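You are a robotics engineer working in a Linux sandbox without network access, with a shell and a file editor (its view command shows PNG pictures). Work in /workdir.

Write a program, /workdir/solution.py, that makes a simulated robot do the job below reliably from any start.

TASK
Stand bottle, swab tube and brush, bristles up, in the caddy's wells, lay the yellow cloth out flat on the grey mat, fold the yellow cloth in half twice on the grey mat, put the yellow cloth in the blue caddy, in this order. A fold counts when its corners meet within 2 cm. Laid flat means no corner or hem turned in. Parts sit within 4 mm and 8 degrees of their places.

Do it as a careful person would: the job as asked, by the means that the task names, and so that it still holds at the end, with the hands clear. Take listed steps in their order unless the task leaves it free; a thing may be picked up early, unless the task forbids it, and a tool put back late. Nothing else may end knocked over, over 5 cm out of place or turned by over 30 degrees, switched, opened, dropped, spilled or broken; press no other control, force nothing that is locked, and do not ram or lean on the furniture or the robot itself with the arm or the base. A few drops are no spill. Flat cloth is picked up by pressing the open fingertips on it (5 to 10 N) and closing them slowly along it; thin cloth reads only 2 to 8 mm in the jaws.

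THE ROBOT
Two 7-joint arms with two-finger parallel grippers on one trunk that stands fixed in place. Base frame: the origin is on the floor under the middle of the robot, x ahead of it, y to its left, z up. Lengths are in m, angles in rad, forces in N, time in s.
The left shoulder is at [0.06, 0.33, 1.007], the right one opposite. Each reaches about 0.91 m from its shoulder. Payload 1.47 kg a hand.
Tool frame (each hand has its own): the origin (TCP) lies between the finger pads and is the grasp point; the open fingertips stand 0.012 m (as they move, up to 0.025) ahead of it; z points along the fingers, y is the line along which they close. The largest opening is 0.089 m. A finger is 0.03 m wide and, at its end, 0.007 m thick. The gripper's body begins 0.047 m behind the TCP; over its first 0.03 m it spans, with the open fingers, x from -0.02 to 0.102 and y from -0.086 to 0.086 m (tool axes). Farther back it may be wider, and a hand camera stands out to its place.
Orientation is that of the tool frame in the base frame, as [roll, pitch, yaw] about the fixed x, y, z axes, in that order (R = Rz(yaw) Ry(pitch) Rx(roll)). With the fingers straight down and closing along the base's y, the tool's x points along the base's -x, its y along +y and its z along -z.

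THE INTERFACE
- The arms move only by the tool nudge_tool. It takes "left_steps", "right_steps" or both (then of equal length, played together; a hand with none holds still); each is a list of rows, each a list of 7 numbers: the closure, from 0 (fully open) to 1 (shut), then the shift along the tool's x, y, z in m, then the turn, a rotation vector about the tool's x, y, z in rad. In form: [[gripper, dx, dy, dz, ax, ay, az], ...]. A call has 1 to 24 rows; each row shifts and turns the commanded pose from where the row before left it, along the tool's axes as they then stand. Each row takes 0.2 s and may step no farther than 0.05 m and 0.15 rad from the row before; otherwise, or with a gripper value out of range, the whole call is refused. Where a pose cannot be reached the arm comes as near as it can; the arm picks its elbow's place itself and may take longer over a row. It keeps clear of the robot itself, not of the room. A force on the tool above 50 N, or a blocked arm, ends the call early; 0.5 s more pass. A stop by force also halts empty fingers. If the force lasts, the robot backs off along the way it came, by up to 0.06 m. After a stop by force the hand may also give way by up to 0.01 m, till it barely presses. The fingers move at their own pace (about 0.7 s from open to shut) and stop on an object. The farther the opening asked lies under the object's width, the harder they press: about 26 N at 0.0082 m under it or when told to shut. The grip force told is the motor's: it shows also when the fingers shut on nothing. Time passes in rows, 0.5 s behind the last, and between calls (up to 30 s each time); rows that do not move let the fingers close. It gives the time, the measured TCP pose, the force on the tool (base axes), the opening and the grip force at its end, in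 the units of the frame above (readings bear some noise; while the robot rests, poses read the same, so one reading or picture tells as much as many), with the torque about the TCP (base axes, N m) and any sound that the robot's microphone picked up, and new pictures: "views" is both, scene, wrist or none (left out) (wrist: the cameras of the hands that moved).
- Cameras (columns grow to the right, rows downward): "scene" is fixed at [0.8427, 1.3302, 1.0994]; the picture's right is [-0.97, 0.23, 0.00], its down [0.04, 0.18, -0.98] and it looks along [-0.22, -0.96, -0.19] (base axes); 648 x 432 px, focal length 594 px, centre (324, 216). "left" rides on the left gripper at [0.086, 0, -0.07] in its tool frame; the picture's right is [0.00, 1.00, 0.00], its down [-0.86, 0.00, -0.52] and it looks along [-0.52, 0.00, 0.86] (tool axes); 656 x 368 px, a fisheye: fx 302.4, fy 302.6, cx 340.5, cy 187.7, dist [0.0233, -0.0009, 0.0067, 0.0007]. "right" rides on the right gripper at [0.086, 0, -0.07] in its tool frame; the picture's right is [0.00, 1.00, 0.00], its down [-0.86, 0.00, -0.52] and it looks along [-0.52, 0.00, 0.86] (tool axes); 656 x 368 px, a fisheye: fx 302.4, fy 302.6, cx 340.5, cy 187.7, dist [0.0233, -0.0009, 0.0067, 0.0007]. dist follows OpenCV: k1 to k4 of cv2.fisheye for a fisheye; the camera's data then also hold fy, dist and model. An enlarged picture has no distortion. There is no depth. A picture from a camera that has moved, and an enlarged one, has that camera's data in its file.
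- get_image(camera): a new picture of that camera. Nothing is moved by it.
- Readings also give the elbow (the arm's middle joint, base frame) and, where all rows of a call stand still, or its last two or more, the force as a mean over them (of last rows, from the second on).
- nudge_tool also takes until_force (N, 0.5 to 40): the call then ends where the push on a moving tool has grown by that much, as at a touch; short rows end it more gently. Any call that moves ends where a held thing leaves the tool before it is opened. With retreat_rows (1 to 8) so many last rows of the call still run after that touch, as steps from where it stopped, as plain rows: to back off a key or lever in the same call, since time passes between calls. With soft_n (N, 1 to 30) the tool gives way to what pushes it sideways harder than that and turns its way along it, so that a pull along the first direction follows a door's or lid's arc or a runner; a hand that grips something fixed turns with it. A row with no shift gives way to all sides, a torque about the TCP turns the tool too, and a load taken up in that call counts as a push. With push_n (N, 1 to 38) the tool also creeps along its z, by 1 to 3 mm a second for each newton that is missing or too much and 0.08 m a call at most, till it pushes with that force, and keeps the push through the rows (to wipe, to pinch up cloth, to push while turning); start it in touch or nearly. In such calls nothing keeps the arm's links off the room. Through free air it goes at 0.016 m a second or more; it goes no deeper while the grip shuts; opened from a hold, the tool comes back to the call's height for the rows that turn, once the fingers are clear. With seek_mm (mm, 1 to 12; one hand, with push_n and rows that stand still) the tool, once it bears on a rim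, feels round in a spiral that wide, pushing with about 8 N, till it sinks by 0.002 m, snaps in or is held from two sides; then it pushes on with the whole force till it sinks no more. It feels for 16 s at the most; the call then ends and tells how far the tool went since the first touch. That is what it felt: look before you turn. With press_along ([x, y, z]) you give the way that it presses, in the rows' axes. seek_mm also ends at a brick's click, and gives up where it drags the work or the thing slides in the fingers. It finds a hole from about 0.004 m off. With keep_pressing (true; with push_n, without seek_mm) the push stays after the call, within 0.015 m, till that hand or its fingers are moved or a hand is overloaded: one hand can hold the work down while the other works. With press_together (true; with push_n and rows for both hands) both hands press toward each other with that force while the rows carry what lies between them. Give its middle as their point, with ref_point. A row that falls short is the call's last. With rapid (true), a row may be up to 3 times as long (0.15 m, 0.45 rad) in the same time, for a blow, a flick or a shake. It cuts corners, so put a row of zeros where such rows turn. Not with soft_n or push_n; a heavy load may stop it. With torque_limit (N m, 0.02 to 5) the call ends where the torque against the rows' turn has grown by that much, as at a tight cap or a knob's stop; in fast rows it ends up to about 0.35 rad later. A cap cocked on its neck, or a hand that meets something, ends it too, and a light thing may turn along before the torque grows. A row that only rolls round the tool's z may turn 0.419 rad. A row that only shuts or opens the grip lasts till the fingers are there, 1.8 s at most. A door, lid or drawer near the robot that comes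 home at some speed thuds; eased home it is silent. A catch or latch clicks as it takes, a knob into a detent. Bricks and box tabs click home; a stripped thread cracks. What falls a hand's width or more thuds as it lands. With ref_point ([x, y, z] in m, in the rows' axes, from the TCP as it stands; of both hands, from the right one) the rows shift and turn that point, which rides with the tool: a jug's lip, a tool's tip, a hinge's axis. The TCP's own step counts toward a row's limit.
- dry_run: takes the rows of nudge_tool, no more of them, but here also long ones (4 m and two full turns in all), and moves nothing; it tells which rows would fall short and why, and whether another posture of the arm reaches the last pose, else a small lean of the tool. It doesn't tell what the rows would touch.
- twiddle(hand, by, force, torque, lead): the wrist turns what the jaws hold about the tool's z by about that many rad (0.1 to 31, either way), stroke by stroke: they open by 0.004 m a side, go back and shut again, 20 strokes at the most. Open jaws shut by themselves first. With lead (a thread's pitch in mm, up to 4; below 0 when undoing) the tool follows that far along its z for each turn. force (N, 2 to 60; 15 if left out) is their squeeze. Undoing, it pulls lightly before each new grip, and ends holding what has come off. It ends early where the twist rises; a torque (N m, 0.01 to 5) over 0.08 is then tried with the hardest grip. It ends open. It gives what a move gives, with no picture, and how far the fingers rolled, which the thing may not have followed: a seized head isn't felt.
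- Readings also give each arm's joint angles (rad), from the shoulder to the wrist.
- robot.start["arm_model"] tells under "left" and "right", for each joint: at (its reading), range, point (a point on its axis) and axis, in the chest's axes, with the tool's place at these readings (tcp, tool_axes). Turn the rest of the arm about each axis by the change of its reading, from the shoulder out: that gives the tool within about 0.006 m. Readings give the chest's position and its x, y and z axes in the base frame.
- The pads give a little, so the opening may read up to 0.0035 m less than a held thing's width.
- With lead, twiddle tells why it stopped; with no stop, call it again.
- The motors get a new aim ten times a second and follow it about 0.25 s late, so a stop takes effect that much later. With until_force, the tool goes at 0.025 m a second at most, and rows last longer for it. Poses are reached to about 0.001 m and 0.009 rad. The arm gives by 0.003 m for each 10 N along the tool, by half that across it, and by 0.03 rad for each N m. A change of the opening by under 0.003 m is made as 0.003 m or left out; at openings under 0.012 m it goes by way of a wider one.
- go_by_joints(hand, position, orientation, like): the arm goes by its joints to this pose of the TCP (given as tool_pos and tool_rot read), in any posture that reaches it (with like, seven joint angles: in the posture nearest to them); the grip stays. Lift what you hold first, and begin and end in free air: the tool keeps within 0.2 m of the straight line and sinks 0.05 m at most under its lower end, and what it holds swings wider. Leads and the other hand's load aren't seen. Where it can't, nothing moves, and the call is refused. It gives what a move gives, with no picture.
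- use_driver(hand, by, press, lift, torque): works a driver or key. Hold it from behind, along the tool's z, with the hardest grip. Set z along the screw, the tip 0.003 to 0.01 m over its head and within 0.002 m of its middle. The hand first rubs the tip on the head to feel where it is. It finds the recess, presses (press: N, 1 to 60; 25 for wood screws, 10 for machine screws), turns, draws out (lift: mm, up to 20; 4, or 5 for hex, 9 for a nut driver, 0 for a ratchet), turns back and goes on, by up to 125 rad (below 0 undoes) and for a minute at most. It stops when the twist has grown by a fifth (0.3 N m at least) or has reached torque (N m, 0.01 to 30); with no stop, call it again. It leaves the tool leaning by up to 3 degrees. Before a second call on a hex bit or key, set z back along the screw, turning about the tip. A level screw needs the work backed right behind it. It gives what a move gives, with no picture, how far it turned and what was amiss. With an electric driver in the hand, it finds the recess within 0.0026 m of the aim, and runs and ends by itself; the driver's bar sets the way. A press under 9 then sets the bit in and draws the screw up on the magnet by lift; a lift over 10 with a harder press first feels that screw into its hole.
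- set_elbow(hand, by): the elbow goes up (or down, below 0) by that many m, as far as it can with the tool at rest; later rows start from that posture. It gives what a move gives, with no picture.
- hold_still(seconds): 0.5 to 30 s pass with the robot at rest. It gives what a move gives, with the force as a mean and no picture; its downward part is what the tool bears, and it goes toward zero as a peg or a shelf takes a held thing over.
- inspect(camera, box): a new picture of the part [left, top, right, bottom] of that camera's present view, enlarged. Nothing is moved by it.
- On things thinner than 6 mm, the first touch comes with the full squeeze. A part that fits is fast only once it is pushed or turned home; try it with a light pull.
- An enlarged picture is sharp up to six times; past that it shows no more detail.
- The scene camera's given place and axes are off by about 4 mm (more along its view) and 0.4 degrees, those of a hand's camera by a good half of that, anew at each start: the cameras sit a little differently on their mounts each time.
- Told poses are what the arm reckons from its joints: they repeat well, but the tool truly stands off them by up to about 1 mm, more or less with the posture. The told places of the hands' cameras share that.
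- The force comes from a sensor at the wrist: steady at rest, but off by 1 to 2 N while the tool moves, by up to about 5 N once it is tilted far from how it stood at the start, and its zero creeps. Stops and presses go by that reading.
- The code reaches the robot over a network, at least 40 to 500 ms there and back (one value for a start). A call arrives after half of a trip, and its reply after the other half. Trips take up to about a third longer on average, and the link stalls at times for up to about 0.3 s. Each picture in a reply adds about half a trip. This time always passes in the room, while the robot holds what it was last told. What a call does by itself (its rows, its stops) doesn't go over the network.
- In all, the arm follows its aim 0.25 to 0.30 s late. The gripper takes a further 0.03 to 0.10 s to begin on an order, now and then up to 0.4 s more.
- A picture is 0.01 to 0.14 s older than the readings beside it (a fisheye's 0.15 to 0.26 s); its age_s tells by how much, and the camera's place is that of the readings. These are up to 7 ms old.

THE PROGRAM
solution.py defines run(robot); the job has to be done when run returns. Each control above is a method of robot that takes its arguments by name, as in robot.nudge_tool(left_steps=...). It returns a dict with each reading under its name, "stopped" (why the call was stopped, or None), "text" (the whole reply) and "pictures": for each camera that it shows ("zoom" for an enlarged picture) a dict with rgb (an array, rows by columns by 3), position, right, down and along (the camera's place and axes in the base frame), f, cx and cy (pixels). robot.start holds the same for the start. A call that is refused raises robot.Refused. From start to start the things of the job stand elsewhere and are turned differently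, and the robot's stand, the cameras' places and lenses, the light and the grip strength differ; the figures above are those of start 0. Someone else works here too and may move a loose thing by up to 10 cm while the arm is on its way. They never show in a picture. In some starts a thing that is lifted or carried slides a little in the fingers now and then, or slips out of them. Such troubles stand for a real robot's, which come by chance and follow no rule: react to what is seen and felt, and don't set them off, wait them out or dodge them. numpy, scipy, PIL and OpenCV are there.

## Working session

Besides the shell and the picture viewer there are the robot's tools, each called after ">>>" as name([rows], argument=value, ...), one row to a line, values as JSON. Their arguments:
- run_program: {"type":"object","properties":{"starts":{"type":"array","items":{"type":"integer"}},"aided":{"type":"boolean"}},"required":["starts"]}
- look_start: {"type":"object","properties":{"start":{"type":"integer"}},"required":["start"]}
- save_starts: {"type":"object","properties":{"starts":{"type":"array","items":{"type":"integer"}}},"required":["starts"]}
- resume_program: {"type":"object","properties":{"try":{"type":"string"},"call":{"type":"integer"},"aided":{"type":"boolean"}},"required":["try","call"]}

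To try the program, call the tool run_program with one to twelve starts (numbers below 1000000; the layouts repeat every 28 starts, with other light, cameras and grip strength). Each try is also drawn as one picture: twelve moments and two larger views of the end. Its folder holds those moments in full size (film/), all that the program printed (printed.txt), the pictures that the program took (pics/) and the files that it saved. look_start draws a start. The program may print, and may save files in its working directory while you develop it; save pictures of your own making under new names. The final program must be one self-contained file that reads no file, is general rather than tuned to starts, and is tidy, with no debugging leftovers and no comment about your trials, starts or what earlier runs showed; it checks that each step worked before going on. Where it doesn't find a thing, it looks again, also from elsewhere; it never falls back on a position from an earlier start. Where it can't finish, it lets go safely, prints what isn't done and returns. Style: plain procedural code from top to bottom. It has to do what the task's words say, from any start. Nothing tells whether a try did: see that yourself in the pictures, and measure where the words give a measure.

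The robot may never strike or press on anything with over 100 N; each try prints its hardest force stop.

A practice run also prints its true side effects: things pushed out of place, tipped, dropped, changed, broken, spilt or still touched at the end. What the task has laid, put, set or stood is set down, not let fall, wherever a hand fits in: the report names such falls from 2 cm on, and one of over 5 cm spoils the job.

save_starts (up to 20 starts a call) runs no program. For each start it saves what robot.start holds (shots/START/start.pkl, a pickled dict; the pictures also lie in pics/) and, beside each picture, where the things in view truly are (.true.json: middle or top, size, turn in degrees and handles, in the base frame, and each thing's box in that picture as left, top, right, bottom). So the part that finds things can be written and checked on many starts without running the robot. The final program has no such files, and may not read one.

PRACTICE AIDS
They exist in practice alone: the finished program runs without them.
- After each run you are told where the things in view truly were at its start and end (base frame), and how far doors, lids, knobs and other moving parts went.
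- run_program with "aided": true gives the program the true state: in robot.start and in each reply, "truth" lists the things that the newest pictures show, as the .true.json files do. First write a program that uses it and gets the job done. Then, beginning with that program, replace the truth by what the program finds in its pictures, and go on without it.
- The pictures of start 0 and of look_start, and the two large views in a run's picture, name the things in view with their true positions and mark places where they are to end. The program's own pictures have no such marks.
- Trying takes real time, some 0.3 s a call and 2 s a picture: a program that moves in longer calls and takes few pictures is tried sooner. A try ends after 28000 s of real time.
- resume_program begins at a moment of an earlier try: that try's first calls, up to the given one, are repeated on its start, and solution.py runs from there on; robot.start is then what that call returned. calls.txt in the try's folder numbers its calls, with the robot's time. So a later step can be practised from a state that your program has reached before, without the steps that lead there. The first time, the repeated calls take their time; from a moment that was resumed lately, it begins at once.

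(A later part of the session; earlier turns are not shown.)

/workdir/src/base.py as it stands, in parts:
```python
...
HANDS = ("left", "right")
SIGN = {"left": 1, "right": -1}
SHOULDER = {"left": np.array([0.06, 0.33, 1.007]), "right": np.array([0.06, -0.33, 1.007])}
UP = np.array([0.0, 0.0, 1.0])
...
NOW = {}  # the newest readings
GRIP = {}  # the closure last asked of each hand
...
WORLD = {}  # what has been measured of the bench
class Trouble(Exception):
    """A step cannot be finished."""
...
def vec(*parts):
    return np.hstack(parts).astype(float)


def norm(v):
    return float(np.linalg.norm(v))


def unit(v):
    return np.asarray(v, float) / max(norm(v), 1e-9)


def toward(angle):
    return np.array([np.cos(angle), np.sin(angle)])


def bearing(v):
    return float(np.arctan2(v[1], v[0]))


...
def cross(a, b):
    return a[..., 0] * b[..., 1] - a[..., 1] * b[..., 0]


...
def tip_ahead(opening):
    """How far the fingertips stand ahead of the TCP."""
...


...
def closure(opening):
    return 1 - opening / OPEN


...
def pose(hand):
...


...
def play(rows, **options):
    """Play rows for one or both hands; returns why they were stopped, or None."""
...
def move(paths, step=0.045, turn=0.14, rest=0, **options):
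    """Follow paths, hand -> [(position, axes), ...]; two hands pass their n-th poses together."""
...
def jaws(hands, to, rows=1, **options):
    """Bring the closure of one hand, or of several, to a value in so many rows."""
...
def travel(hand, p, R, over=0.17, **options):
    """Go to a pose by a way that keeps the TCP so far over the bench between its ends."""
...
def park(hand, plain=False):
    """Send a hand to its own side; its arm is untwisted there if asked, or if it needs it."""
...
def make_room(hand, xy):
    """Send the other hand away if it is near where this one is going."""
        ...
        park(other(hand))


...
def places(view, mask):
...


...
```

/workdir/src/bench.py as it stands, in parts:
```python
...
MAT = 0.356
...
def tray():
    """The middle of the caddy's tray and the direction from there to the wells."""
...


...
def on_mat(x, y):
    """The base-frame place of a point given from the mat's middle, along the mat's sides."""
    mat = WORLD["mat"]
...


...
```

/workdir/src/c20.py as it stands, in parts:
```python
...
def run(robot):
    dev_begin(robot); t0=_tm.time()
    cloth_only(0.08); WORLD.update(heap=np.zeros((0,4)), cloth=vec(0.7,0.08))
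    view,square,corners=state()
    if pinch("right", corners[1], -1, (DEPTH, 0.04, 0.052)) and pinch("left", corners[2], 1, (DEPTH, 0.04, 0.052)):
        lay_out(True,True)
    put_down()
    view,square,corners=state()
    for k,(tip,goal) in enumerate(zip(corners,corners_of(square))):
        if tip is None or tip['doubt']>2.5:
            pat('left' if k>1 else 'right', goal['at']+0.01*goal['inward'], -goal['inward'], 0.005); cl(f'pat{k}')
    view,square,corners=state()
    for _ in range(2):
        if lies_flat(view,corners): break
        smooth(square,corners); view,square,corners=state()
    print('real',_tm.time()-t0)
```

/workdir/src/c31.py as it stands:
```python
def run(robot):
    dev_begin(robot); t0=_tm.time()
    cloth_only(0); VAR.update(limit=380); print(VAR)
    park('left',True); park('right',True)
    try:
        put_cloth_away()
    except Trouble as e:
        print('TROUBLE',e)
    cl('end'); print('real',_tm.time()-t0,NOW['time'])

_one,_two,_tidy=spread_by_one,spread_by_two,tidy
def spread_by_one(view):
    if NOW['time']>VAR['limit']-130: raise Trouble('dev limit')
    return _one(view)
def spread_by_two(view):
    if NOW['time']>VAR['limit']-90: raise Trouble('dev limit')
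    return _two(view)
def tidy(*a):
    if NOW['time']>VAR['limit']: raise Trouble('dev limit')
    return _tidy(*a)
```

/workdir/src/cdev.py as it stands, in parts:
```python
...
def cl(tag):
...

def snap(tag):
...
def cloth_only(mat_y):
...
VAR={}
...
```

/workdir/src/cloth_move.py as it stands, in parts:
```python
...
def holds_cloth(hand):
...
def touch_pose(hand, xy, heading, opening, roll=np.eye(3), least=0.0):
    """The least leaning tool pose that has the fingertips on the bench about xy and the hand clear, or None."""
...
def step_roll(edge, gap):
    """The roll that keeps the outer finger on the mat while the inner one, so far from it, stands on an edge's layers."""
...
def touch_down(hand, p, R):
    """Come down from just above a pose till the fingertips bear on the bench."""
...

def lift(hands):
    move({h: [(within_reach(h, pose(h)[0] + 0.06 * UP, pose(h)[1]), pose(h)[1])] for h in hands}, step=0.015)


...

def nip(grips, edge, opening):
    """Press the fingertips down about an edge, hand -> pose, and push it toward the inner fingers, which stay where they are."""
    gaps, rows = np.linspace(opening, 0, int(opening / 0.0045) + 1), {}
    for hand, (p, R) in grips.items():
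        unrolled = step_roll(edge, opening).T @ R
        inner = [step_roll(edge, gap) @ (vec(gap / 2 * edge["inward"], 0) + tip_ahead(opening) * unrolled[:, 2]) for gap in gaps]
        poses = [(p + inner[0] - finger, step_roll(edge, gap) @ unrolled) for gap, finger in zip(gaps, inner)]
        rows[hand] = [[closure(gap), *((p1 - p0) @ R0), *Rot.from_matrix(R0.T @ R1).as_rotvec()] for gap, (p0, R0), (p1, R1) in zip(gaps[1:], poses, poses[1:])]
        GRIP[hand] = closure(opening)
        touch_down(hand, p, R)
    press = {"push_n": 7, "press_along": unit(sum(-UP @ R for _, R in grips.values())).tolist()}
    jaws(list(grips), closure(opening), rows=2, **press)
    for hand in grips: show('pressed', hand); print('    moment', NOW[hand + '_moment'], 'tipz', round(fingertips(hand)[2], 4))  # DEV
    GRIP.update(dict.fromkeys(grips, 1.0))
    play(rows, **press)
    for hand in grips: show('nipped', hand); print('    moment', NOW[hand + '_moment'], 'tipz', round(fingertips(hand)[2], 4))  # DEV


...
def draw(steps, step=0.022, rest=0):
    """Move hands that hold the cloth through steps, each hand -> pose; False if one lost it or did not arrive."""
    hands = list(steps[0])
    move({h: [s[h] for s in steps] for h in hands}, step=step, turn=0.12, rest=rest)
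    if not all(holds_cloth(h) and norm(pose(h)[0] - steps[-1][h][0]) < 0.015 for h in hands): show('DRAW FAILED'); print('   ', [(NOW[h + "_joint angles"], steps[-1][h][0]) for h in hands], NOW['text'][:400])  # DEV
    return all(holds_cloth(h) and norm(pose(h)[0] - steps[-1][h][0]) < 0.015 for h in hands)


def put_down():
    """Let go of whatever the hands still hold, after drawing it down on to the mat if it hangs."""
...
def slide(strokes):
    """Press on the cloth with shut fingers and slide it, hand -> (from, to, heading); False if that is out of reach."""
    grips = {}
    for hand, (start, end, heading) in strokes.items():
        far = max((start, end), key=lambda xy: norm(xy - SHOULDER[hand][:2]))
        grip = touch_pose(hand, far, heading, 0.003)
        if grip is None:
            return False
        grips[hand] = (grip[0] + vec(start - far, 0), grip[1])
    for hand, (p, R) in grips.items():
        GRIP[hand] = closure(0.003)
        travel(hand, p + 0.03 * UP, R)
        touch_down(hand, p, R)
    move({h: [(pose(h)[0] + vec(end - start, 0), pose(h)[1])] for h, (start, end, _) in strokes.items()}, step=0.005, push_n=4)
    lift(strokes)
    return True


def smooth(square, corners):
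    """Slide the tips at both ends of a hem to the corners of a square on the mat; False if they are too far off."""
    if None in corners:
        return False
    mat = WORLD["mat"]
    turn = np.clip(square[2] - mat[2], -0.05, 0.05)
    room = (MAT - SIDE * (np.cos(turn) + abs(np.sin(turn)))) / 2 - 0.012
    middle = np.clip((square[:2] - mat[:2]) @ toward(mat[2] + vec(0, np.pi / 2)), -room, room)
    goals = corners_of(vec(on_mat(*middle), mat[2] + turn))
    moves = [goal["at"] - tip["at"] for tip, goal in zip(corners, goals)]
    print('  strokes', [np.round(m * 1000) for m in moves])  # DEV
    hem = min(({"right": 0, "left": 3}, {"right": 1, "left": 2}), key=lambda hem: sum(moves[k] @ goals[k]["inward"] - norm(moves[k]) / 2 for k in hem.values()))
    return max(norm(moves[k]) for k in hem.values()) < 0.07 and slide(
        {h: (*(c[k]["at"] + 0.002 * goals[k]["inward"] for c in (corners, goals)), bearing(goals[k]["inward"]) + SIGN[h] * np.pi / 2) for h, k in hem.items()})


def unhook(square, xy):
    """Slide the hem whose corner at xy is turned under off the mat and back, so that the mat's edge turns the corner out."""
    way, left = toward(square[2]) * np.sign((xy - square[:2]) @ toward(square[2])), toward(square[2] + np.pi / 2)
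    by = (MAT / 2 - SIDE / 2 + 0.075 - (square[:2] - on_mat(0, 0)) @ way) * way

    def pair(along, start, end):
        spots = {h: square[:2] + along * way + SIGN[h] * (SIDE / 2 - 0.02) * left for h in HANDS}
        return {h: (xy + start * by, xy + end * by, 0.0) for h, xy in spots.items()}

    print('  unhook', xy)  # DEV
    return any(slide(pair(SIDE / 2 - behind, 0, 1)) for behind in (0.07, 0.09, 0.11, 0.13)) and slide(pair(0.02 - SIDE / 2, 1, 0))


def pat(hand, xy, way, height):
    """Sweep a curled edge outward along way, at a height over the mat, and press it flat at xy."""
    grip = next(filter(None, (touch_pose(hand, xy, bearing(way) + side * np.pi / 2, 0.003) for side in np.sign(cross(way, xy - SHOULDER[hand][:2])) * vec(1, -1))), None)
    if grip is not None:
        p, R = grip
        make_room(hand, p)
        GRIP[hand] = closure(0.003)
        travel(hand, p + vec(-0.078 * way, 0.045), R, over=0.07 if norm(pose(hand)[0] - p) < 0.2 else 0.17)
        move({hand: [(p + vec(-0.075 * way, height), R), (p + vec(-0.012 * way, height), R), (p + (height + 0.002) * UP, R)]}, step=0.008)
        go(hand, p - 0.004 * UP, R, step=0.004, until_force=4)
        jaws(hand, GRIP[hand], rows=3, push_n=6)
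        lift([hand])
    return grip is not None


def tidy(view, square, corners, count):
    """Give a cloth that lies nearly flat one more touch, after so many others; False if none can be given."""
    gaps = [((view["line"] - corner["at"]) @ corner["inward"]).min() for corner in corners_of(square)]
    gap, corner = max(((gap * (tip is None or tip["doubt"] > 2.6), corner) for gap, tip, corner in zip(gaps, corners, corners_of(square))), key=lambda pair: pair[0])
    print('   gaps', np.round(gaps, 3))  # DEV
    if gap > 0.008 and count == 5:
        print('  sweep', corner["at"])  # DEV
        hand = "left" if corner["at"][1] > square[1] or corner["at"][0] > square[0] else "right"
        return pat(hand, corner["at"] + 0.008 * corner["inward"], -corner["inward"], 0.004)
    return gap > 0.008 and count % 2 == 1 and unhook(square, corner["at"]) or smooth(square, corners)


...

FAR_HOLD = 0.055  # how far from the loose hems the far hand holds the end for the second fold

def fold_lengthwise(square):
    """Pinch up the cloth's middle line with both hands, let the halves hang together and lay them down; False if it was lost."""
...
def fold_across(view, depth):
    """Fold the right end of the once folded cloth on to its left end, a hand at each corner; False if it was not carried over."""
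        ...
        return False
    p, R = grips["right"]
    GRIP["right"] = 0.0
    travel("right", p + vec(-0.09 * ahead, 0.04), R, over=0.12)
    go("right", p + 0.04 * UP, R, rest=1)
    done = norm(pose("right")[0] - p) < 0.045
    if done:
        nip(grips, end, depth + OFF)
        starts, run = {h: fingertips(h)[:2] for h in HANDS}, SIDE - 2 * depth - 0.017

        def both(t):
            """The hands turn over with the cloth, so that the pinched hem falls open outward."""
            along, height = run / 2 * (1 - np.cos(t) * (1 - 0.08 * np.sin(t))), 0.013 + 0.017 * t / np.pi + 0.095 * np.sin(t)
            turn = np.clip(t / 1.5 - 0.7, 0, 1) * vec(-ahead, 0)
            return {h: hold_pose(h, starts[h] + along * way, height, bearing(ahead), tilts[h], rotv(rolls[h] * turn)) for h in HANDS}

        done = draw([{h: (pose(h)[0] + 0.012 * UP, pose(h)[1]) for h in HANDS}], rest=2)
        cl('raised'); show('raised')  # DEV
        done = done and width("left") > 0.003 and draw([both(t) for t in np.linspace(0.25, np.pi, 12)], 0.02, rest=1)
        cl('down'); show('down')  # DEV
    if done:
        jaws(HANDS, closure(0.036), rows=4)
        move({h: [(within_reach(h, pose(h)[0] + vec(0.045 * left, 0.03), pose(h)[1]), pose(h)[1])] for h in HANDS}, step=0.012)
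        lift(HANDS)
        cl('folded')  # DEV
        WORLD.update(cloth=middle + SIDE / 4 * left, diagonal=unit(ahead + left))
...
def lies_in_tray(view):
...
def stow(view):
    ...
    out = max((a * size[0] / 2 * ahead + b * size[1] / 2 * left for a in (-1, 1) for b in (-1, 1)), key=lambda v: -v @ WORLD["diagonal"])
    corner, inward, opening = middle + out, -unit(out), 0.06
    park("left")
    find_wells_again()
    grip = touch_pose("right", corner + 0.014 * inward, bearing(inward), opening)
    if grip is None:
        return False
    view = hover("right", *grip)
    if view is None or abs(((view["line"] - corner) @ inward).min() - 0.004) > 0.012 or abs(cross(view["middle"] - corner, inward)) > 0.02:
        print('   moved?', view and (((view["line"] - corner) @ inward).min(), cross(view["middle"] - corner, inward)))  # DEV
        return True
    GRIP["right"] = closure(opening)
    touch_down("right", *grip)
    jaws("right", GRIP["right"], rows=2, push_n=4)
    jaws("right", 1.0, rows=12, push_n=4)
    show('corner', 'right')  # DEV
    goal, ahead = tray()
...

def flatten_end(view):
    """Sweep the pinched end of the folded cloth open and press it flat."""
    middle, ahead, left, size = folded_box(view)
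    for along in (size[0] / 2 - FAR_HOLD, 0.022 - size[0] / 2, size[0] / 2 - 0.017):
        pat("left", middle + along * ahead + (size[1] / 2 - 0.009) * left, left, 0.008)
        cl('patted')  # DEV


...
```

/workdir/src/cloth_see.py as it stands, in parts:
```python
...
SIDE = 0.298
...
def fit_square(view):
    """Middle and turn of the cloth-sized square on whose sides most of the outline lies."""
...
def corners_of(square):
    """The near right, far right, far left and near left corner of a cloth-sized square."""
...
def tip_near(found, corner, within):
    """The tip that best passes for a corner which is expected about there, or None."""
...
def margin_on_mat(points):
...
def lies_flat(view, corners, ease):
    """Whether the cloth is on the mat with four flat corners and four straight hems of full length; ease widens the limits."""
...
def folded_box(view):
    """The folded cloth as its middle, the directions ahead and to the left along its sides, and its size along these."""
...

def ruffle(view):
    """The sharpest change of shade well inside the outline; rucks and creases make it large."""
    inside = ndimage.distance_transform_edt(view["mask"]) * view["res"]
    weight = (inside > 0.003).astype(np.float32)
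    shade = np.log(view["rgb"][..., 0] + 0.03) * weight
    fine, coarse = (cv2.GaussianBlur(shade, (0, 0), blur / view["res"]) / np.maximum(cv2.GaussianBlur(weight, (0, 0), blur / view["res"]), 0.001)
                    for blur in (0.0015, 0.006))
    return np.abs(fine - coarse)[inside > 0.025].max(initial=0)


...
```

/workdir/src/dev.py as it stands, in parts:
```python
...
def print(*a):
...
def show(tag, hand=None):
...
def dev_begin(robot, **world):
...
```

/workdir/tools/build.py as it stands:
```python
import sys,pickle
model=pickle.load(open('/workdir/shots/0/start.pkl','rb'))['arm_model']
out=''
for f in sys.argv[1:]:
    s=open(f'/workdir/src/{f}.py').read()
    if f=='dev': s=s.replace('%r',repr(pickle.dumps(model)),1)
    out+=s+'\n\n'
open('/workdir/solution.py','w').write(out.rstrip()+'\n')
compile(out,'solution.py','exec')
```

```bash
cd /workdir; cp src/cloth_move.py src/old_cloth_move13.py; cp src/cloth_see.py src/old_cloth_see13.py; python3 - <<'E'
import re
def rep(s,a,b):
    assert s.count(a)==1,(a,s.count(a))
    return s.replace(a,b)
s=open('src/cloth_see.py').read()
i=s.index('def ruffle(view):')
s=s[:i]+'''def rucks(view, least):
    """The places well inside the outline where the shade changes so sharply, as it does at rucks and turned-in hems."""
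    inside = ndimage.distance_transform_edt(view["mask"]) * view["res"]
    weight = (inside > 0.003).astype(np.float32)
    shade = np.log(view["rgb"][..., 0] + 0.03) * weight
    fine, coarse = (cv2.GaussianBlur(shade, (0, 0), blur / view["res"]) / np.maximum(cv2.GaussianBlur(weight, (0, 0), blur / view["res"]), 0.001)
                    for blur in (0.0015, 0.006))
    print(f'   ruffle {np.abs(fine - coarse)[inside > 0.022].max(initial=0):.3f}')  # DEV
    return places(view, (np.abs(fine - coarse) > least) & (inside > 0.022))


def lies_folded(view, folds, over, fill):
    """Whether the outline is that of the cloth folded in half so many times: no more than over too large, and filling its box so well."""
    size = folded_box(view)[3]
    excess = size - vec(SIDE / 2, SIDE / folds)
    print('   folded?', folds, excess, round(view["area"] / size.prod(), 3))  # DEV
    return -0.03 < excess.min() and excess.max() < over and view["area"] > fill * size.prod()
'''
open('src/cloth_see.py','w').write(s)

s=open('src/cloth_move.py').read()
s=rep(s,'''    move({h: [s[h] for s in steps] for h in hands}, step=step, turn=0.12, rest=rest)
    if not all(holds_cloth(h) and norm(pose(h)[0] - steps[-1][h][0]) < 0.015 for h in hands): show('DRAW FAILED'); print('   ', [(NOW[h + "_joint angles"], steps[-1][h][0]) for h in hands], NOW['text'][:400])  # DEV
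    return all(holds_cloth(h) and norm(pose(h)[0] - steps[-1][h][0]) < 0.015 for h in hands)
''','''    for _ in range(2):
        move({h: [s[h] for s in steps] for h in hands}, step=step, turn=0.12, rest=rest)
        short = [max(norm(pose(h)[0] - s[h][0]) for h in hands) for s in steps]
        if short[-1] > 0.015 or not all(map(holds_cloth, hands)): show('DRAW FAILED'); print('   ', [(NOW[h + "_joint angles"], steps[-1][h][0]) for h in hands], [l for l in NOW['text'].split('\\n') if not l.startswith(('left_', 'right_', 'chest'))])  # DEV
        if NOW["stopped"] or short[-1] < 0.015 or not all(map(holds_cloth, hands)):
            break
        # An arm could not turn its hand that far: the fingertips go on with the hands turned as they are.
        steps = [{h: (p + tip_ahead(0) * (R - pose(h)[1])[:, 2], pose(h)[1]) for h, (p, R) in s.items()} for s in steps[np.argmin(short):]]
    return short[-1] < 0.015 and all(map(holds_cloth, hands))
''')
s=rep(s,"def smooth(square, corners):\n    \"\"\"Slide the tips at both ends of a hem to the corners of a square on the mat; False if they are too far off.\"\"\"",
 "def smooth(square, corners, inset):\n    \"\"\"Press so far inside the tips at both ends of a hem and slide them to the corners of a square on the mat; False if they are too far off.\"\"\"")
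s=rep(s,'c[k]["at"] + 0.002 * goals[k]["inward"]','c[k]["at"] + inset * goals[k]["inward"]')
s=rep(s,"or smooth(square, corners)","or smooth(square, corners, min(0.003 + 0.003 * count, 0.014))")
s=rep(s,"SIDE - 2 * depth - 0.017","SIDE - 2 * depth - 0.026")
s=rep(s,'''cl('raised'); show('raised')  # DEV''','''cl('raised'); show('raised'); print('   joints', NOW['right_joint angles'])  # DEV''')
s=rep(s,'''    if view is None or abs(((view["line"] - corner) @ inward).min() - 0.004) > 0.012 or abs(cross(view["middle"] - corner, inward)) > 0.02:''',
'''    if view is None or abs(((view["line"] - corner) @ inward).min()) > 0.02 or abs(cross(view["middle"] - corner, inward)) > 0.025:''')
i=s.index('def flatten_end(view):')
s=s[:i]+'''def iron(start, way):
    """Hold the cloth down at start with one finger of the left hand while the other one sweeps along way and then presses."""
    gaps = np.append(np.linspace(0.016, 0.072, 12), [0.072] * 4)
    rises = np.append([0.003] * 12, [0.001, -0.001, -0.002, -0.002])  # of the sweeping finger over the holding one
    rolls = [step_roll({"inward": -way, "thick": -rise}, gap) for gap, rise in zip(gaps, rises)]
    sides = np.sign(cross(way, start - SHOULDER["left"][:2])) * vec(1, -1)
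    grip = next(filter(None, (touch_pose("left", start + gaps[0] / 2 * way, bearing(way) + side * np.pi / 2, gaps[0], rolls[0]) for side in sides)), None)
    if grip is None:
        return
    p, level = grip[0], rolls[0].T @ grip[1]
    fingers = [roll @ (tip_ahead(gap) * level[:, 2] - vec(gap / 2 * way, 0)) for gap, roll in zip(gaps, rolls)]
    make_room("left", p)
    GRIP["left"] = closure(gaps[0])
    travel("left", p + 0.05 * UP, grip[1], over=0.07 if norm(pose("left")[0] - p) < 0.2 else 0.17)
    touch_down("left", *grip)
    jaws("left", GRIP["left"], rows=2, push_n=6)
    GRIP["left"] = closure(gaps[-1])
    play({"left": rows_through(gaps, [(-finger, roll @ level) for finger, roll in zip(fingers, rolls)])}, push_n=6)
    show('ironed', 'left'); cl('ironed')  # DEV
    lift(["left"])


def flatten_end(view, whole):
    """Iron the left end of the folded cloth: across its whole width or only toward its loose corners."""
    middle, ahead, left, size = folded_box(view)
    rough, end = rucks(view, 0.06) - middle, size[1] / 2
    for along in (size[0] / 2 - 0.04, 0.025 - size[0] / 2) if whole else ():
        inmost = (rough[np.abs(rough @ ahead - along) < 0.045] @ left).min(initial=end)
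        iron(middle + along * ahead + np.clip(inmost - 0.02, 0.015 - end, end - 0.084) * left, left)
    way = unit(ahead + left)
    iron(middle + size[0] / 2 * ahead + end * left - 0.088 * way, way)


def put_cloth_away():
    """Look at the cloth and take the next step that its state calls for, till it lies folded in the tray."""
    WORLD.update(cloth=WORLD["heap"][:, :2].mean(0) if len(WORLD["heap"]) else on_mat(0, 0), heap=np.zeros((0, 4)))
    folds, touches, lays = 0, 0, 0  # touches counts what has been tried since the last lay or fold
    while NOW["time"] < PATIENCE:
        view = find_cloth()
        snap('o'); print(f'LOOK folds {folds} area {view["area"] / SIDE ** 2:.3f} t={NOW["time"]:.0f}')  # DEV
        square = fit_square(view)
        corners = [tip_near(view["tips"], corner, 0.07) for corner in corners_of(square)]
        touches += 1
        if folds == 2 and lies_in_tray(view) and lies_folded(view, 2, 0.018, 0.86):
            return
        if folds == 2 and touches <= 3 and lies_folded(view, 2, 0.025, 0.86) and (touches == 1 or len(rucks(view, 0.06))):
            flatten_end(view, True)
        elif folds == 2 and touches <= 8 and lies_folded(view, 2, 0.01, 0.925) and not len(rucks(view, 0.09)) and stow(view):
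            pass
        elif folds == 1 and touches <= 3 and lies_folded(view, 1, 0.014, 0.94) and not len(rucks(view, 0.06)) and margin_on_mat(view["line"]) > 0:
            flatten_end(view, False)
            if fold_across(view, 0.041 + 0.003 * touches):
                folds, touches = 2, 0
        elif lies_flat(view, corners, min(0.93 + 0.07 * touches + 0.15 * max(lays - 2, 0), 1.65)):
            folds, touches, lays = int(fold_lengthwise(square)), 0, 0
        elif not (view["area"] > 0.89 * SIDE ** 2 and touches <= 9 and tidy(view, square, corners, touches - 1)):
            if folds or not spread_by_two(view):
                spread_by_one(view)
            folds, touches, lays = 0, 0, lays + 1
        put_down()
    raise Trouble("the yellow cloth did not come to lie folded in the caddy")
'''
s=rep(s,"FAR_HOLD = 0.055","PATIENCE = 2400  # the robot's time at which it gives the cloth up\nFAR_HOLD = 0.055")
s=rep(s,'''        rows[hand] = [[closure(gap), *((p1 - p0) @ R0), *Rot.from_matrix(R0.T @ R1).as_rotvec()] for gap, (p0, R0), (p1, R1) in zip(gaps[1:], poses, poses[1:])]
''','''        rows[hand] = rows_through(gaps, poses)
''')
s=rep(s,'''def nip(grips''','''def rows_through(gaps, poses):
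    """The rows that take a hand from the first of these openings and poses through the others."""
    return [[closure(gap), *((p1 - p0) @ R0), *Rot.from_matrix(R0.T @ R1).as_rotvec()] for gap, (p0, R0), (p1, R1) in zip(gaps[1:], poses, poses[1:])]


def nip(grips''')
open('src/cloth_move.py','w').write(s)
open('src/c31.py','w').write('''def run(robot):
    dev_begin(robot); t0=_tm.time()
    if NOW['time']>1: return trial()
    cloth_only(0); VAR.update(limit=370); print(VAR)
    park('left',True); park('right',True)
    try:
        put_cloth_away()
    except Trouble as e:
        print('TROUBLE',e)
    cl('end'); print('real',_tm.time()-t0,NOW['time'])

def state():
    view = find_cloth(); snap('o'); square = fit_square(view)
    corners=[tip_near(view["tips"], corner, 0.07) for corner in corners_of(square)]; lies_flat(view,corners,1)
    return view, square, corners

def trial():
    cloth_only(0.08); WORLD.update(heap=np.zeros((0,4)), cloth=vec(0.7,0.08)); VAR.update(limit=1e4)
    for k in range(3):
        view,square,corners=state()
        if k==0: c=corners_of(square)[3]
        depth=(view['line']-c['at'])@c['inward']
        xy=view['line'][depth<depth.min()+0.004].mean(0)
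        slide({'left':(xy+0.006*c['inward'],xy+0.04*c['inward'],bearing(c['inward'])+np.pi/2)})
    view,square,corners=state()

_one,_two,_tidy,_find=spread_by_one,spread_by_two,tidy,find_cloth
def spread_by_one(view):
    if NOW['time']>VAR['limit']-230: raise Trouble('dev limit')
    return _one(view)
def spread_by_two(view):
    if NOW['time']>VAR['limit']-190: raise Trouble('dev limit')
    return _two(view)
def tidy(*a):
    if NOW['time']>VAR['limit']-90: raise Trouble('dev limit')
    return _tidy(*a)
def find_cloth():
    if NOW['time']>VAR['limit']+70: raise Trouble('dev limit')
    return _find()
def stow(view): raise Trouble('dev: would stow')
''')
E
python3 tools/build.py base bench items cloth_see cloth_move dev cdev c31; grep -E "LOOK" runs/086_start33/log.txt | head -4; awk '$2>140 && $2<185' runs/086_start33/calls.txt | tr '\n' ';'
```

```text
LOOK folds 0 area 0.291 t=11
LOOK folds 0 area 0.905 t=128
LOOK folds 0 area 0.964 t=153
LOOK folds 0 area 0.995 t=195
65 140.5 s nudge_tool;66 142.2 s nudge_tool;67 144.7 s nudge_tool;68 146.5 s nudge_tool;69 149.8 s nudge_tool;70 153.1 s nudge_tool;71 153.2 s get_image;72 156.3 s nudge_tool;73 157.3 s nudge_tool;74 159.1 s nudge_tool;75 161.5 s nudge_tool;76 162.6 s nudge_tool;77 164.4 s nudge_tool;78 169.3 s nudge_tool;79 171.0 s nudge_tool;80 173.7 s nudge_tool;81 174.7 s nudge_tool;82 176.5 s nudge_tool;83 179.3 s nudge_tool;84 180.4 s nudge_tool;85 182.2 s nudge_tool;
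```

>>> resume_program(try="086_start33", call=70, aided=true)

```text
start 33: the program ran to its end; ended at 197 s after 26 calls; force stops 0; side effects: none; picture: runs/087_start33/film.png
truly, at the start (base frame, m): flux cleaner bottle middle [0.588, 0.319, 0.79], turned -92.0 degrees; swab tube middle [0.53, 0.367, 0.784], turned 91.0 degrees; flux brush middle [0.529, 0.479, 0.747], turned 174.0 degrees; yellow cloth middle [0.767, 0.403, 0.759], its own corners [[0.784, 0.443, 0.741], [0.841, 0.381, 0.757], [0.837, 0.345, 0.767], [0.653, 0.42, 0.741]], 29% lying open; grey mat top [0.71, 0.08, 0.742], turned -90.0 degrees; blue caddy top [0.647, -0.24, 0.744], turned -90.0 degrees; blue caddy middle [0.675, -0.24, 0.76], turned -90.0 degrees
truly, at the end (base frame, m): flux cleaner bottle middle [0.588, 0.319, 0.79], turned -92.0 degrees; swab tube middle [0.53, 0.367, 0.784], turned 91.0 degrees; flux brush middle [0.529, 0.479, 0.747], turned 174.0 degrees; yellow cloth middle [0.709, 0.073, 0.746], its own corners [[0.855, 0.217, 0.746], [0.844, -0.073, 0.748], [0.559, -0.057, 0.761], [0.643, 0.143, 0.751]], 86% lying open; grey mat top [0.71, 0.08, 0.742], turned -90.0 degrees; blue caddy top [0.647, -0.24, 0.744], turned -90.0 degrees
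```

```bash
cd /workdir; cat runs/087*/log.txt | grep -E "@|flat" | cut -c1-150
```

```text
  @01o open 0.95 top 0.761 [[855,218,6],[844,-73,8],[559,-58,21],[605,191,3]] 
   flat? [0.3002 0.2931 0.2964 0.2465] dent 0.0382 skew 0.0277 margin 0.0200 [6.7, 0.9, 2.3, 5.3]
  @02o open 0.92 top 0.761 [[855,218,6],[844,-73,8],[559,-58,21],[621,174,13]] 
   flat? [0.233  0.296  0.2964 0.2818] dent 0.0406 skew 0.0442 margin 0.0204 [6.4, 1.0, 2.4, 6.6]
  @03o open 0.88 top 0.769 [[855,218,5],[844,-73,8],[559,-58,21],[641,154,12]] 
  @04o open 0.86 top 0.765 [[855,217,6],[844,-73,8],[559,-57,21],[643,143,11]] 
```

```bash
cd /workdir; python3 - <<'E'
def rep(s,a,b):
    assert s.count(a)==1,(a,s.count(a))
    return s.replace(a,b)
s=open('src/cloth_move.py').read()
s=rep(s,'''for h, (start, end, _) in strokes.items()}, step=0.005, push_n=4)
''','''for h, (start, end, _) in strokes.items()}, step=0.006, **downward(strokes, 7))
    show('slid'); cl('slid')  # DEV
''')
s=rep(s,'''    press = {"push_n": 7, "press_along": unit(sum(-UP @ R for _, R in grips.values())).tolist()}
''','''    press = downward(grips, 7)
''')
s=rep(s,'''def lift(hands):''','''def downward(hands, force):
    """The options of a call in which these hands keep pressing on the bench."""
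    return {"push_n": force, "press_along": unit(sum(-UP @ pose(h)[1] for h in hands)).tolist()}


def lift(hands):''')
i,j=s.index('def unhook('),s.index('def pat(')
s=s[:i]+'''def unhook(square, xy):
    """Slide the hem whose corner at xy is turned under over the edge of the bench or of the mat and back, which turns the corner out."""
    way, left = toward(square[2]) * np.sign((xy - square[:2]) @ toward(square[2])), toward(square[2] + np.pi / 2)
    brink = on_mat(0, 0)[0] - WORLD["edge"] if way[0] < 0 else MAT / 2
    by = (brink - SIDE / 2 + 0.075 - (square[:2] - on_mat(0, 0)) @ way) * way

    def pair(along, start, end):
        spots = {h: square[:2] + along * way + SIGN[h] * (SIDE / 2 - 0.03) * left for h in HANDS}
        return {h: (xy + start * by, xy + end * by, 0.0) for h, xy in spots.items()}

    print('  unhook', xy)  # DEV
    return (any(slide(pair(SIDE / 2 - behind, 0, 1)) for behind in ((0.095,) if way[0] < 0 else (0.07, 0.09, 0.11, 0.13)))
            and slide(pair(0.03 - SIDE / 2, 1, 0)))


'''+s[j:]
open('src/cloth_move.py','w').write(s)
s=open('src/c31.py').read()
i,j=s.index('    for k in range(3):'),s.index('_one,_two')
s=s[:i]+'''    view,square,corners=state()
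    unhook(square,corners_of(square)[3]['at'])
    view,square,corners=state()
    smooth(square,corners,0.008)
    view,square,corners=state()

'''+s[j:]
open('src/c31.py','w').write(s)
E
python3 tools/build.py base bench items cloth_see cloth_move dev cdev c31
```

```text
(no output)
```

>>> resume_program(try="086_start33", call=70, aided=true)

```text
start 33: the program ran to its end; ended at 220 s after 32 calls; force stops 0; side effects: none; picture: runs/088_start33/film.png
truly, at the start (base frame, m): flux cleaner bottle middle [0.588, 0.319, 0.79], turned -92.0 degrees; swab tube middle [0.53, 0.367, 0.784], turned 91.0 degrees; flux brush middle [0.529, 0.479, 0.747], turned 174.0 degrees; yellow cloth middle [0.767, 0.403, 0.759], its own corners [[0.784, 0.443, 0.741], [0.841, 0.381, 0.757], [0.837, 0.345, 0.767], [0.653, 0.42, 0.741]], 29% lying open; grey mat top [0.71, 0.08, 0.742], turned -90.0 degrees; blue caddy top [0.647, -0.24, 0.744], turned -90.0 degrees; blue caddy middle [0.675, -0.24, 0.76], turned -90.0 degrees
truly, at the end (base frame, m): flux cleaner bottle middle [0.588, 0.319, 0.79], turned -92.0 degrees; swab tube middle [0.53, 0.367, 0.784], turned 91.0 degrees; flux brush middle [0.529, 0.479, 0.747], turned 174.0 degrees; yellow cloth middle [0.702, 0.079, 0.744], its own corners [[0.861, 0.214, 0.743], [0.842, -0.075, 0.748], [0.548, -0.06, 0.743], [0.564, 0.236, 0.743]], 100% lying open; grey mat top [0.71, 0.08, 0.742], turned -90.0 degrees; blue caddy top [0.647, -0.24, 0.744], turned -90.0 degrees
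```

```bash
cd /workdir; cat runs/088*/log.txt | grep -E "@|flat|slid|strokes" | sed -E 's/gf=[0-9.]* //g' | cut -c1-190; python3 tools/snaps.py 3 0.23 0.0012 runs/088*/snap*
```

```text
  @01o open 0.95 top 0.761 [[855,218,6],[844,-73,8],[559,-58,21],[605,191,3]] 
   flat? [0.2543 0.2931 0.297  0.2949] dent 0.0354 skew 0.0266 margin 0.0197 [6.7, 1.0, 2.4, 5.6]
[173.0] slid stop= | l p=[0.5244 0.2046 0.7684] w=0.0019 F=[3.0, 0.0, 6.7] | r p=[ 0.5104 -0.0331  0.7671] w=0.0019 F=[2.0, -0.7, 6.0]
  @slid open 0.8 top 0.749 [[727,222,4],[707,-71,8],[479,-55,-68],[494,194,-23]] 
[191.1] slid stop= | l p=[0.8373 0.1894 0.7721] w=0.0019 F=[-3.0, 0.5, 6.8] | r p=[ 0.8208 -0.0481  0.772 ] w=0.0019 F=[-3.2, 0.2, 6.0]
  @slid open 0.99 top 0.759 [[863,213,4],[843,-76,8],[549,-61,3],[568,223,3]] 
  @02o open 0.99 top 0.759 [[862,213,3],[843,-76,8],[549,-61,3],[568,223,3]] 
   flat? [0.2836 0.3017 0.293  0.2949] dent 0.0153 skew 0.0132 margin 0.0144 [1.4, 1.0, 2.7, 6.2]
  strokes [array([ 2., -2.]), array([-1.,  1.]), array([-5.,  6.]), array([-8., 13.])]
[212.5] slid stop= | l p=[0.5713 0.2234 0.7689] w=0.0019 F=[1.9, -3.2, 7.5] | r p=[ 0.5555 -0.0569  0.7682] w=0.0035 F=[-3.2, 0.6, 7.8]
  @slid open 1.0 top 0.757 [[862,213,3],[842,-75,8],[551,-59,2],[564,236,3]] 
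  @03o open 1.0 top 0.757 [[861,214,3],[842,-75,8],[548,-60,3],[564,236,3]] 
   flat? [0.299  0.2996 0.2938 0.2986] dent 0.0103 skew 0.0035 margin 0.0158 [1.1, 1.0, 2.5, 1.3]
```

View /workdir/out/t.jpg

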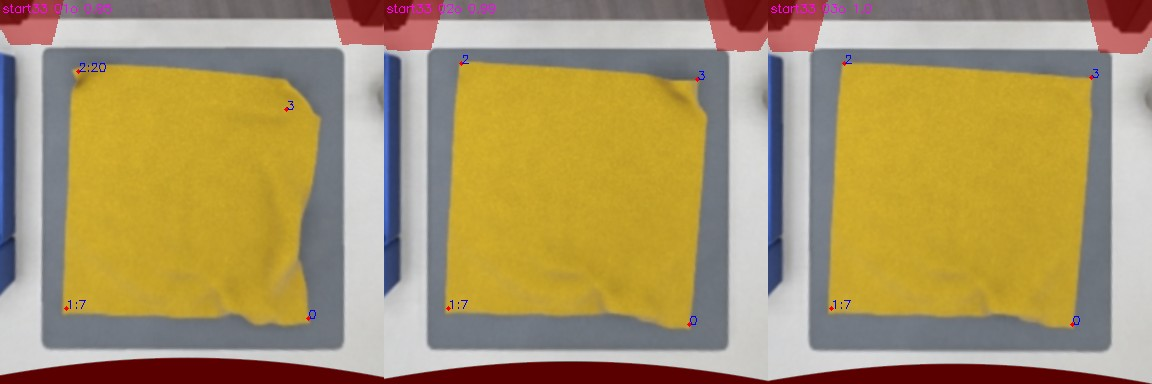

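```bash
cd /workdir; sed -i 's/((0.095,) if way/((0.105,) if way/' src/cloth_move.py; python3 tools/build.py base bench items cloth_see cloth_move dev cdev c31
```

```text
(no output)
```

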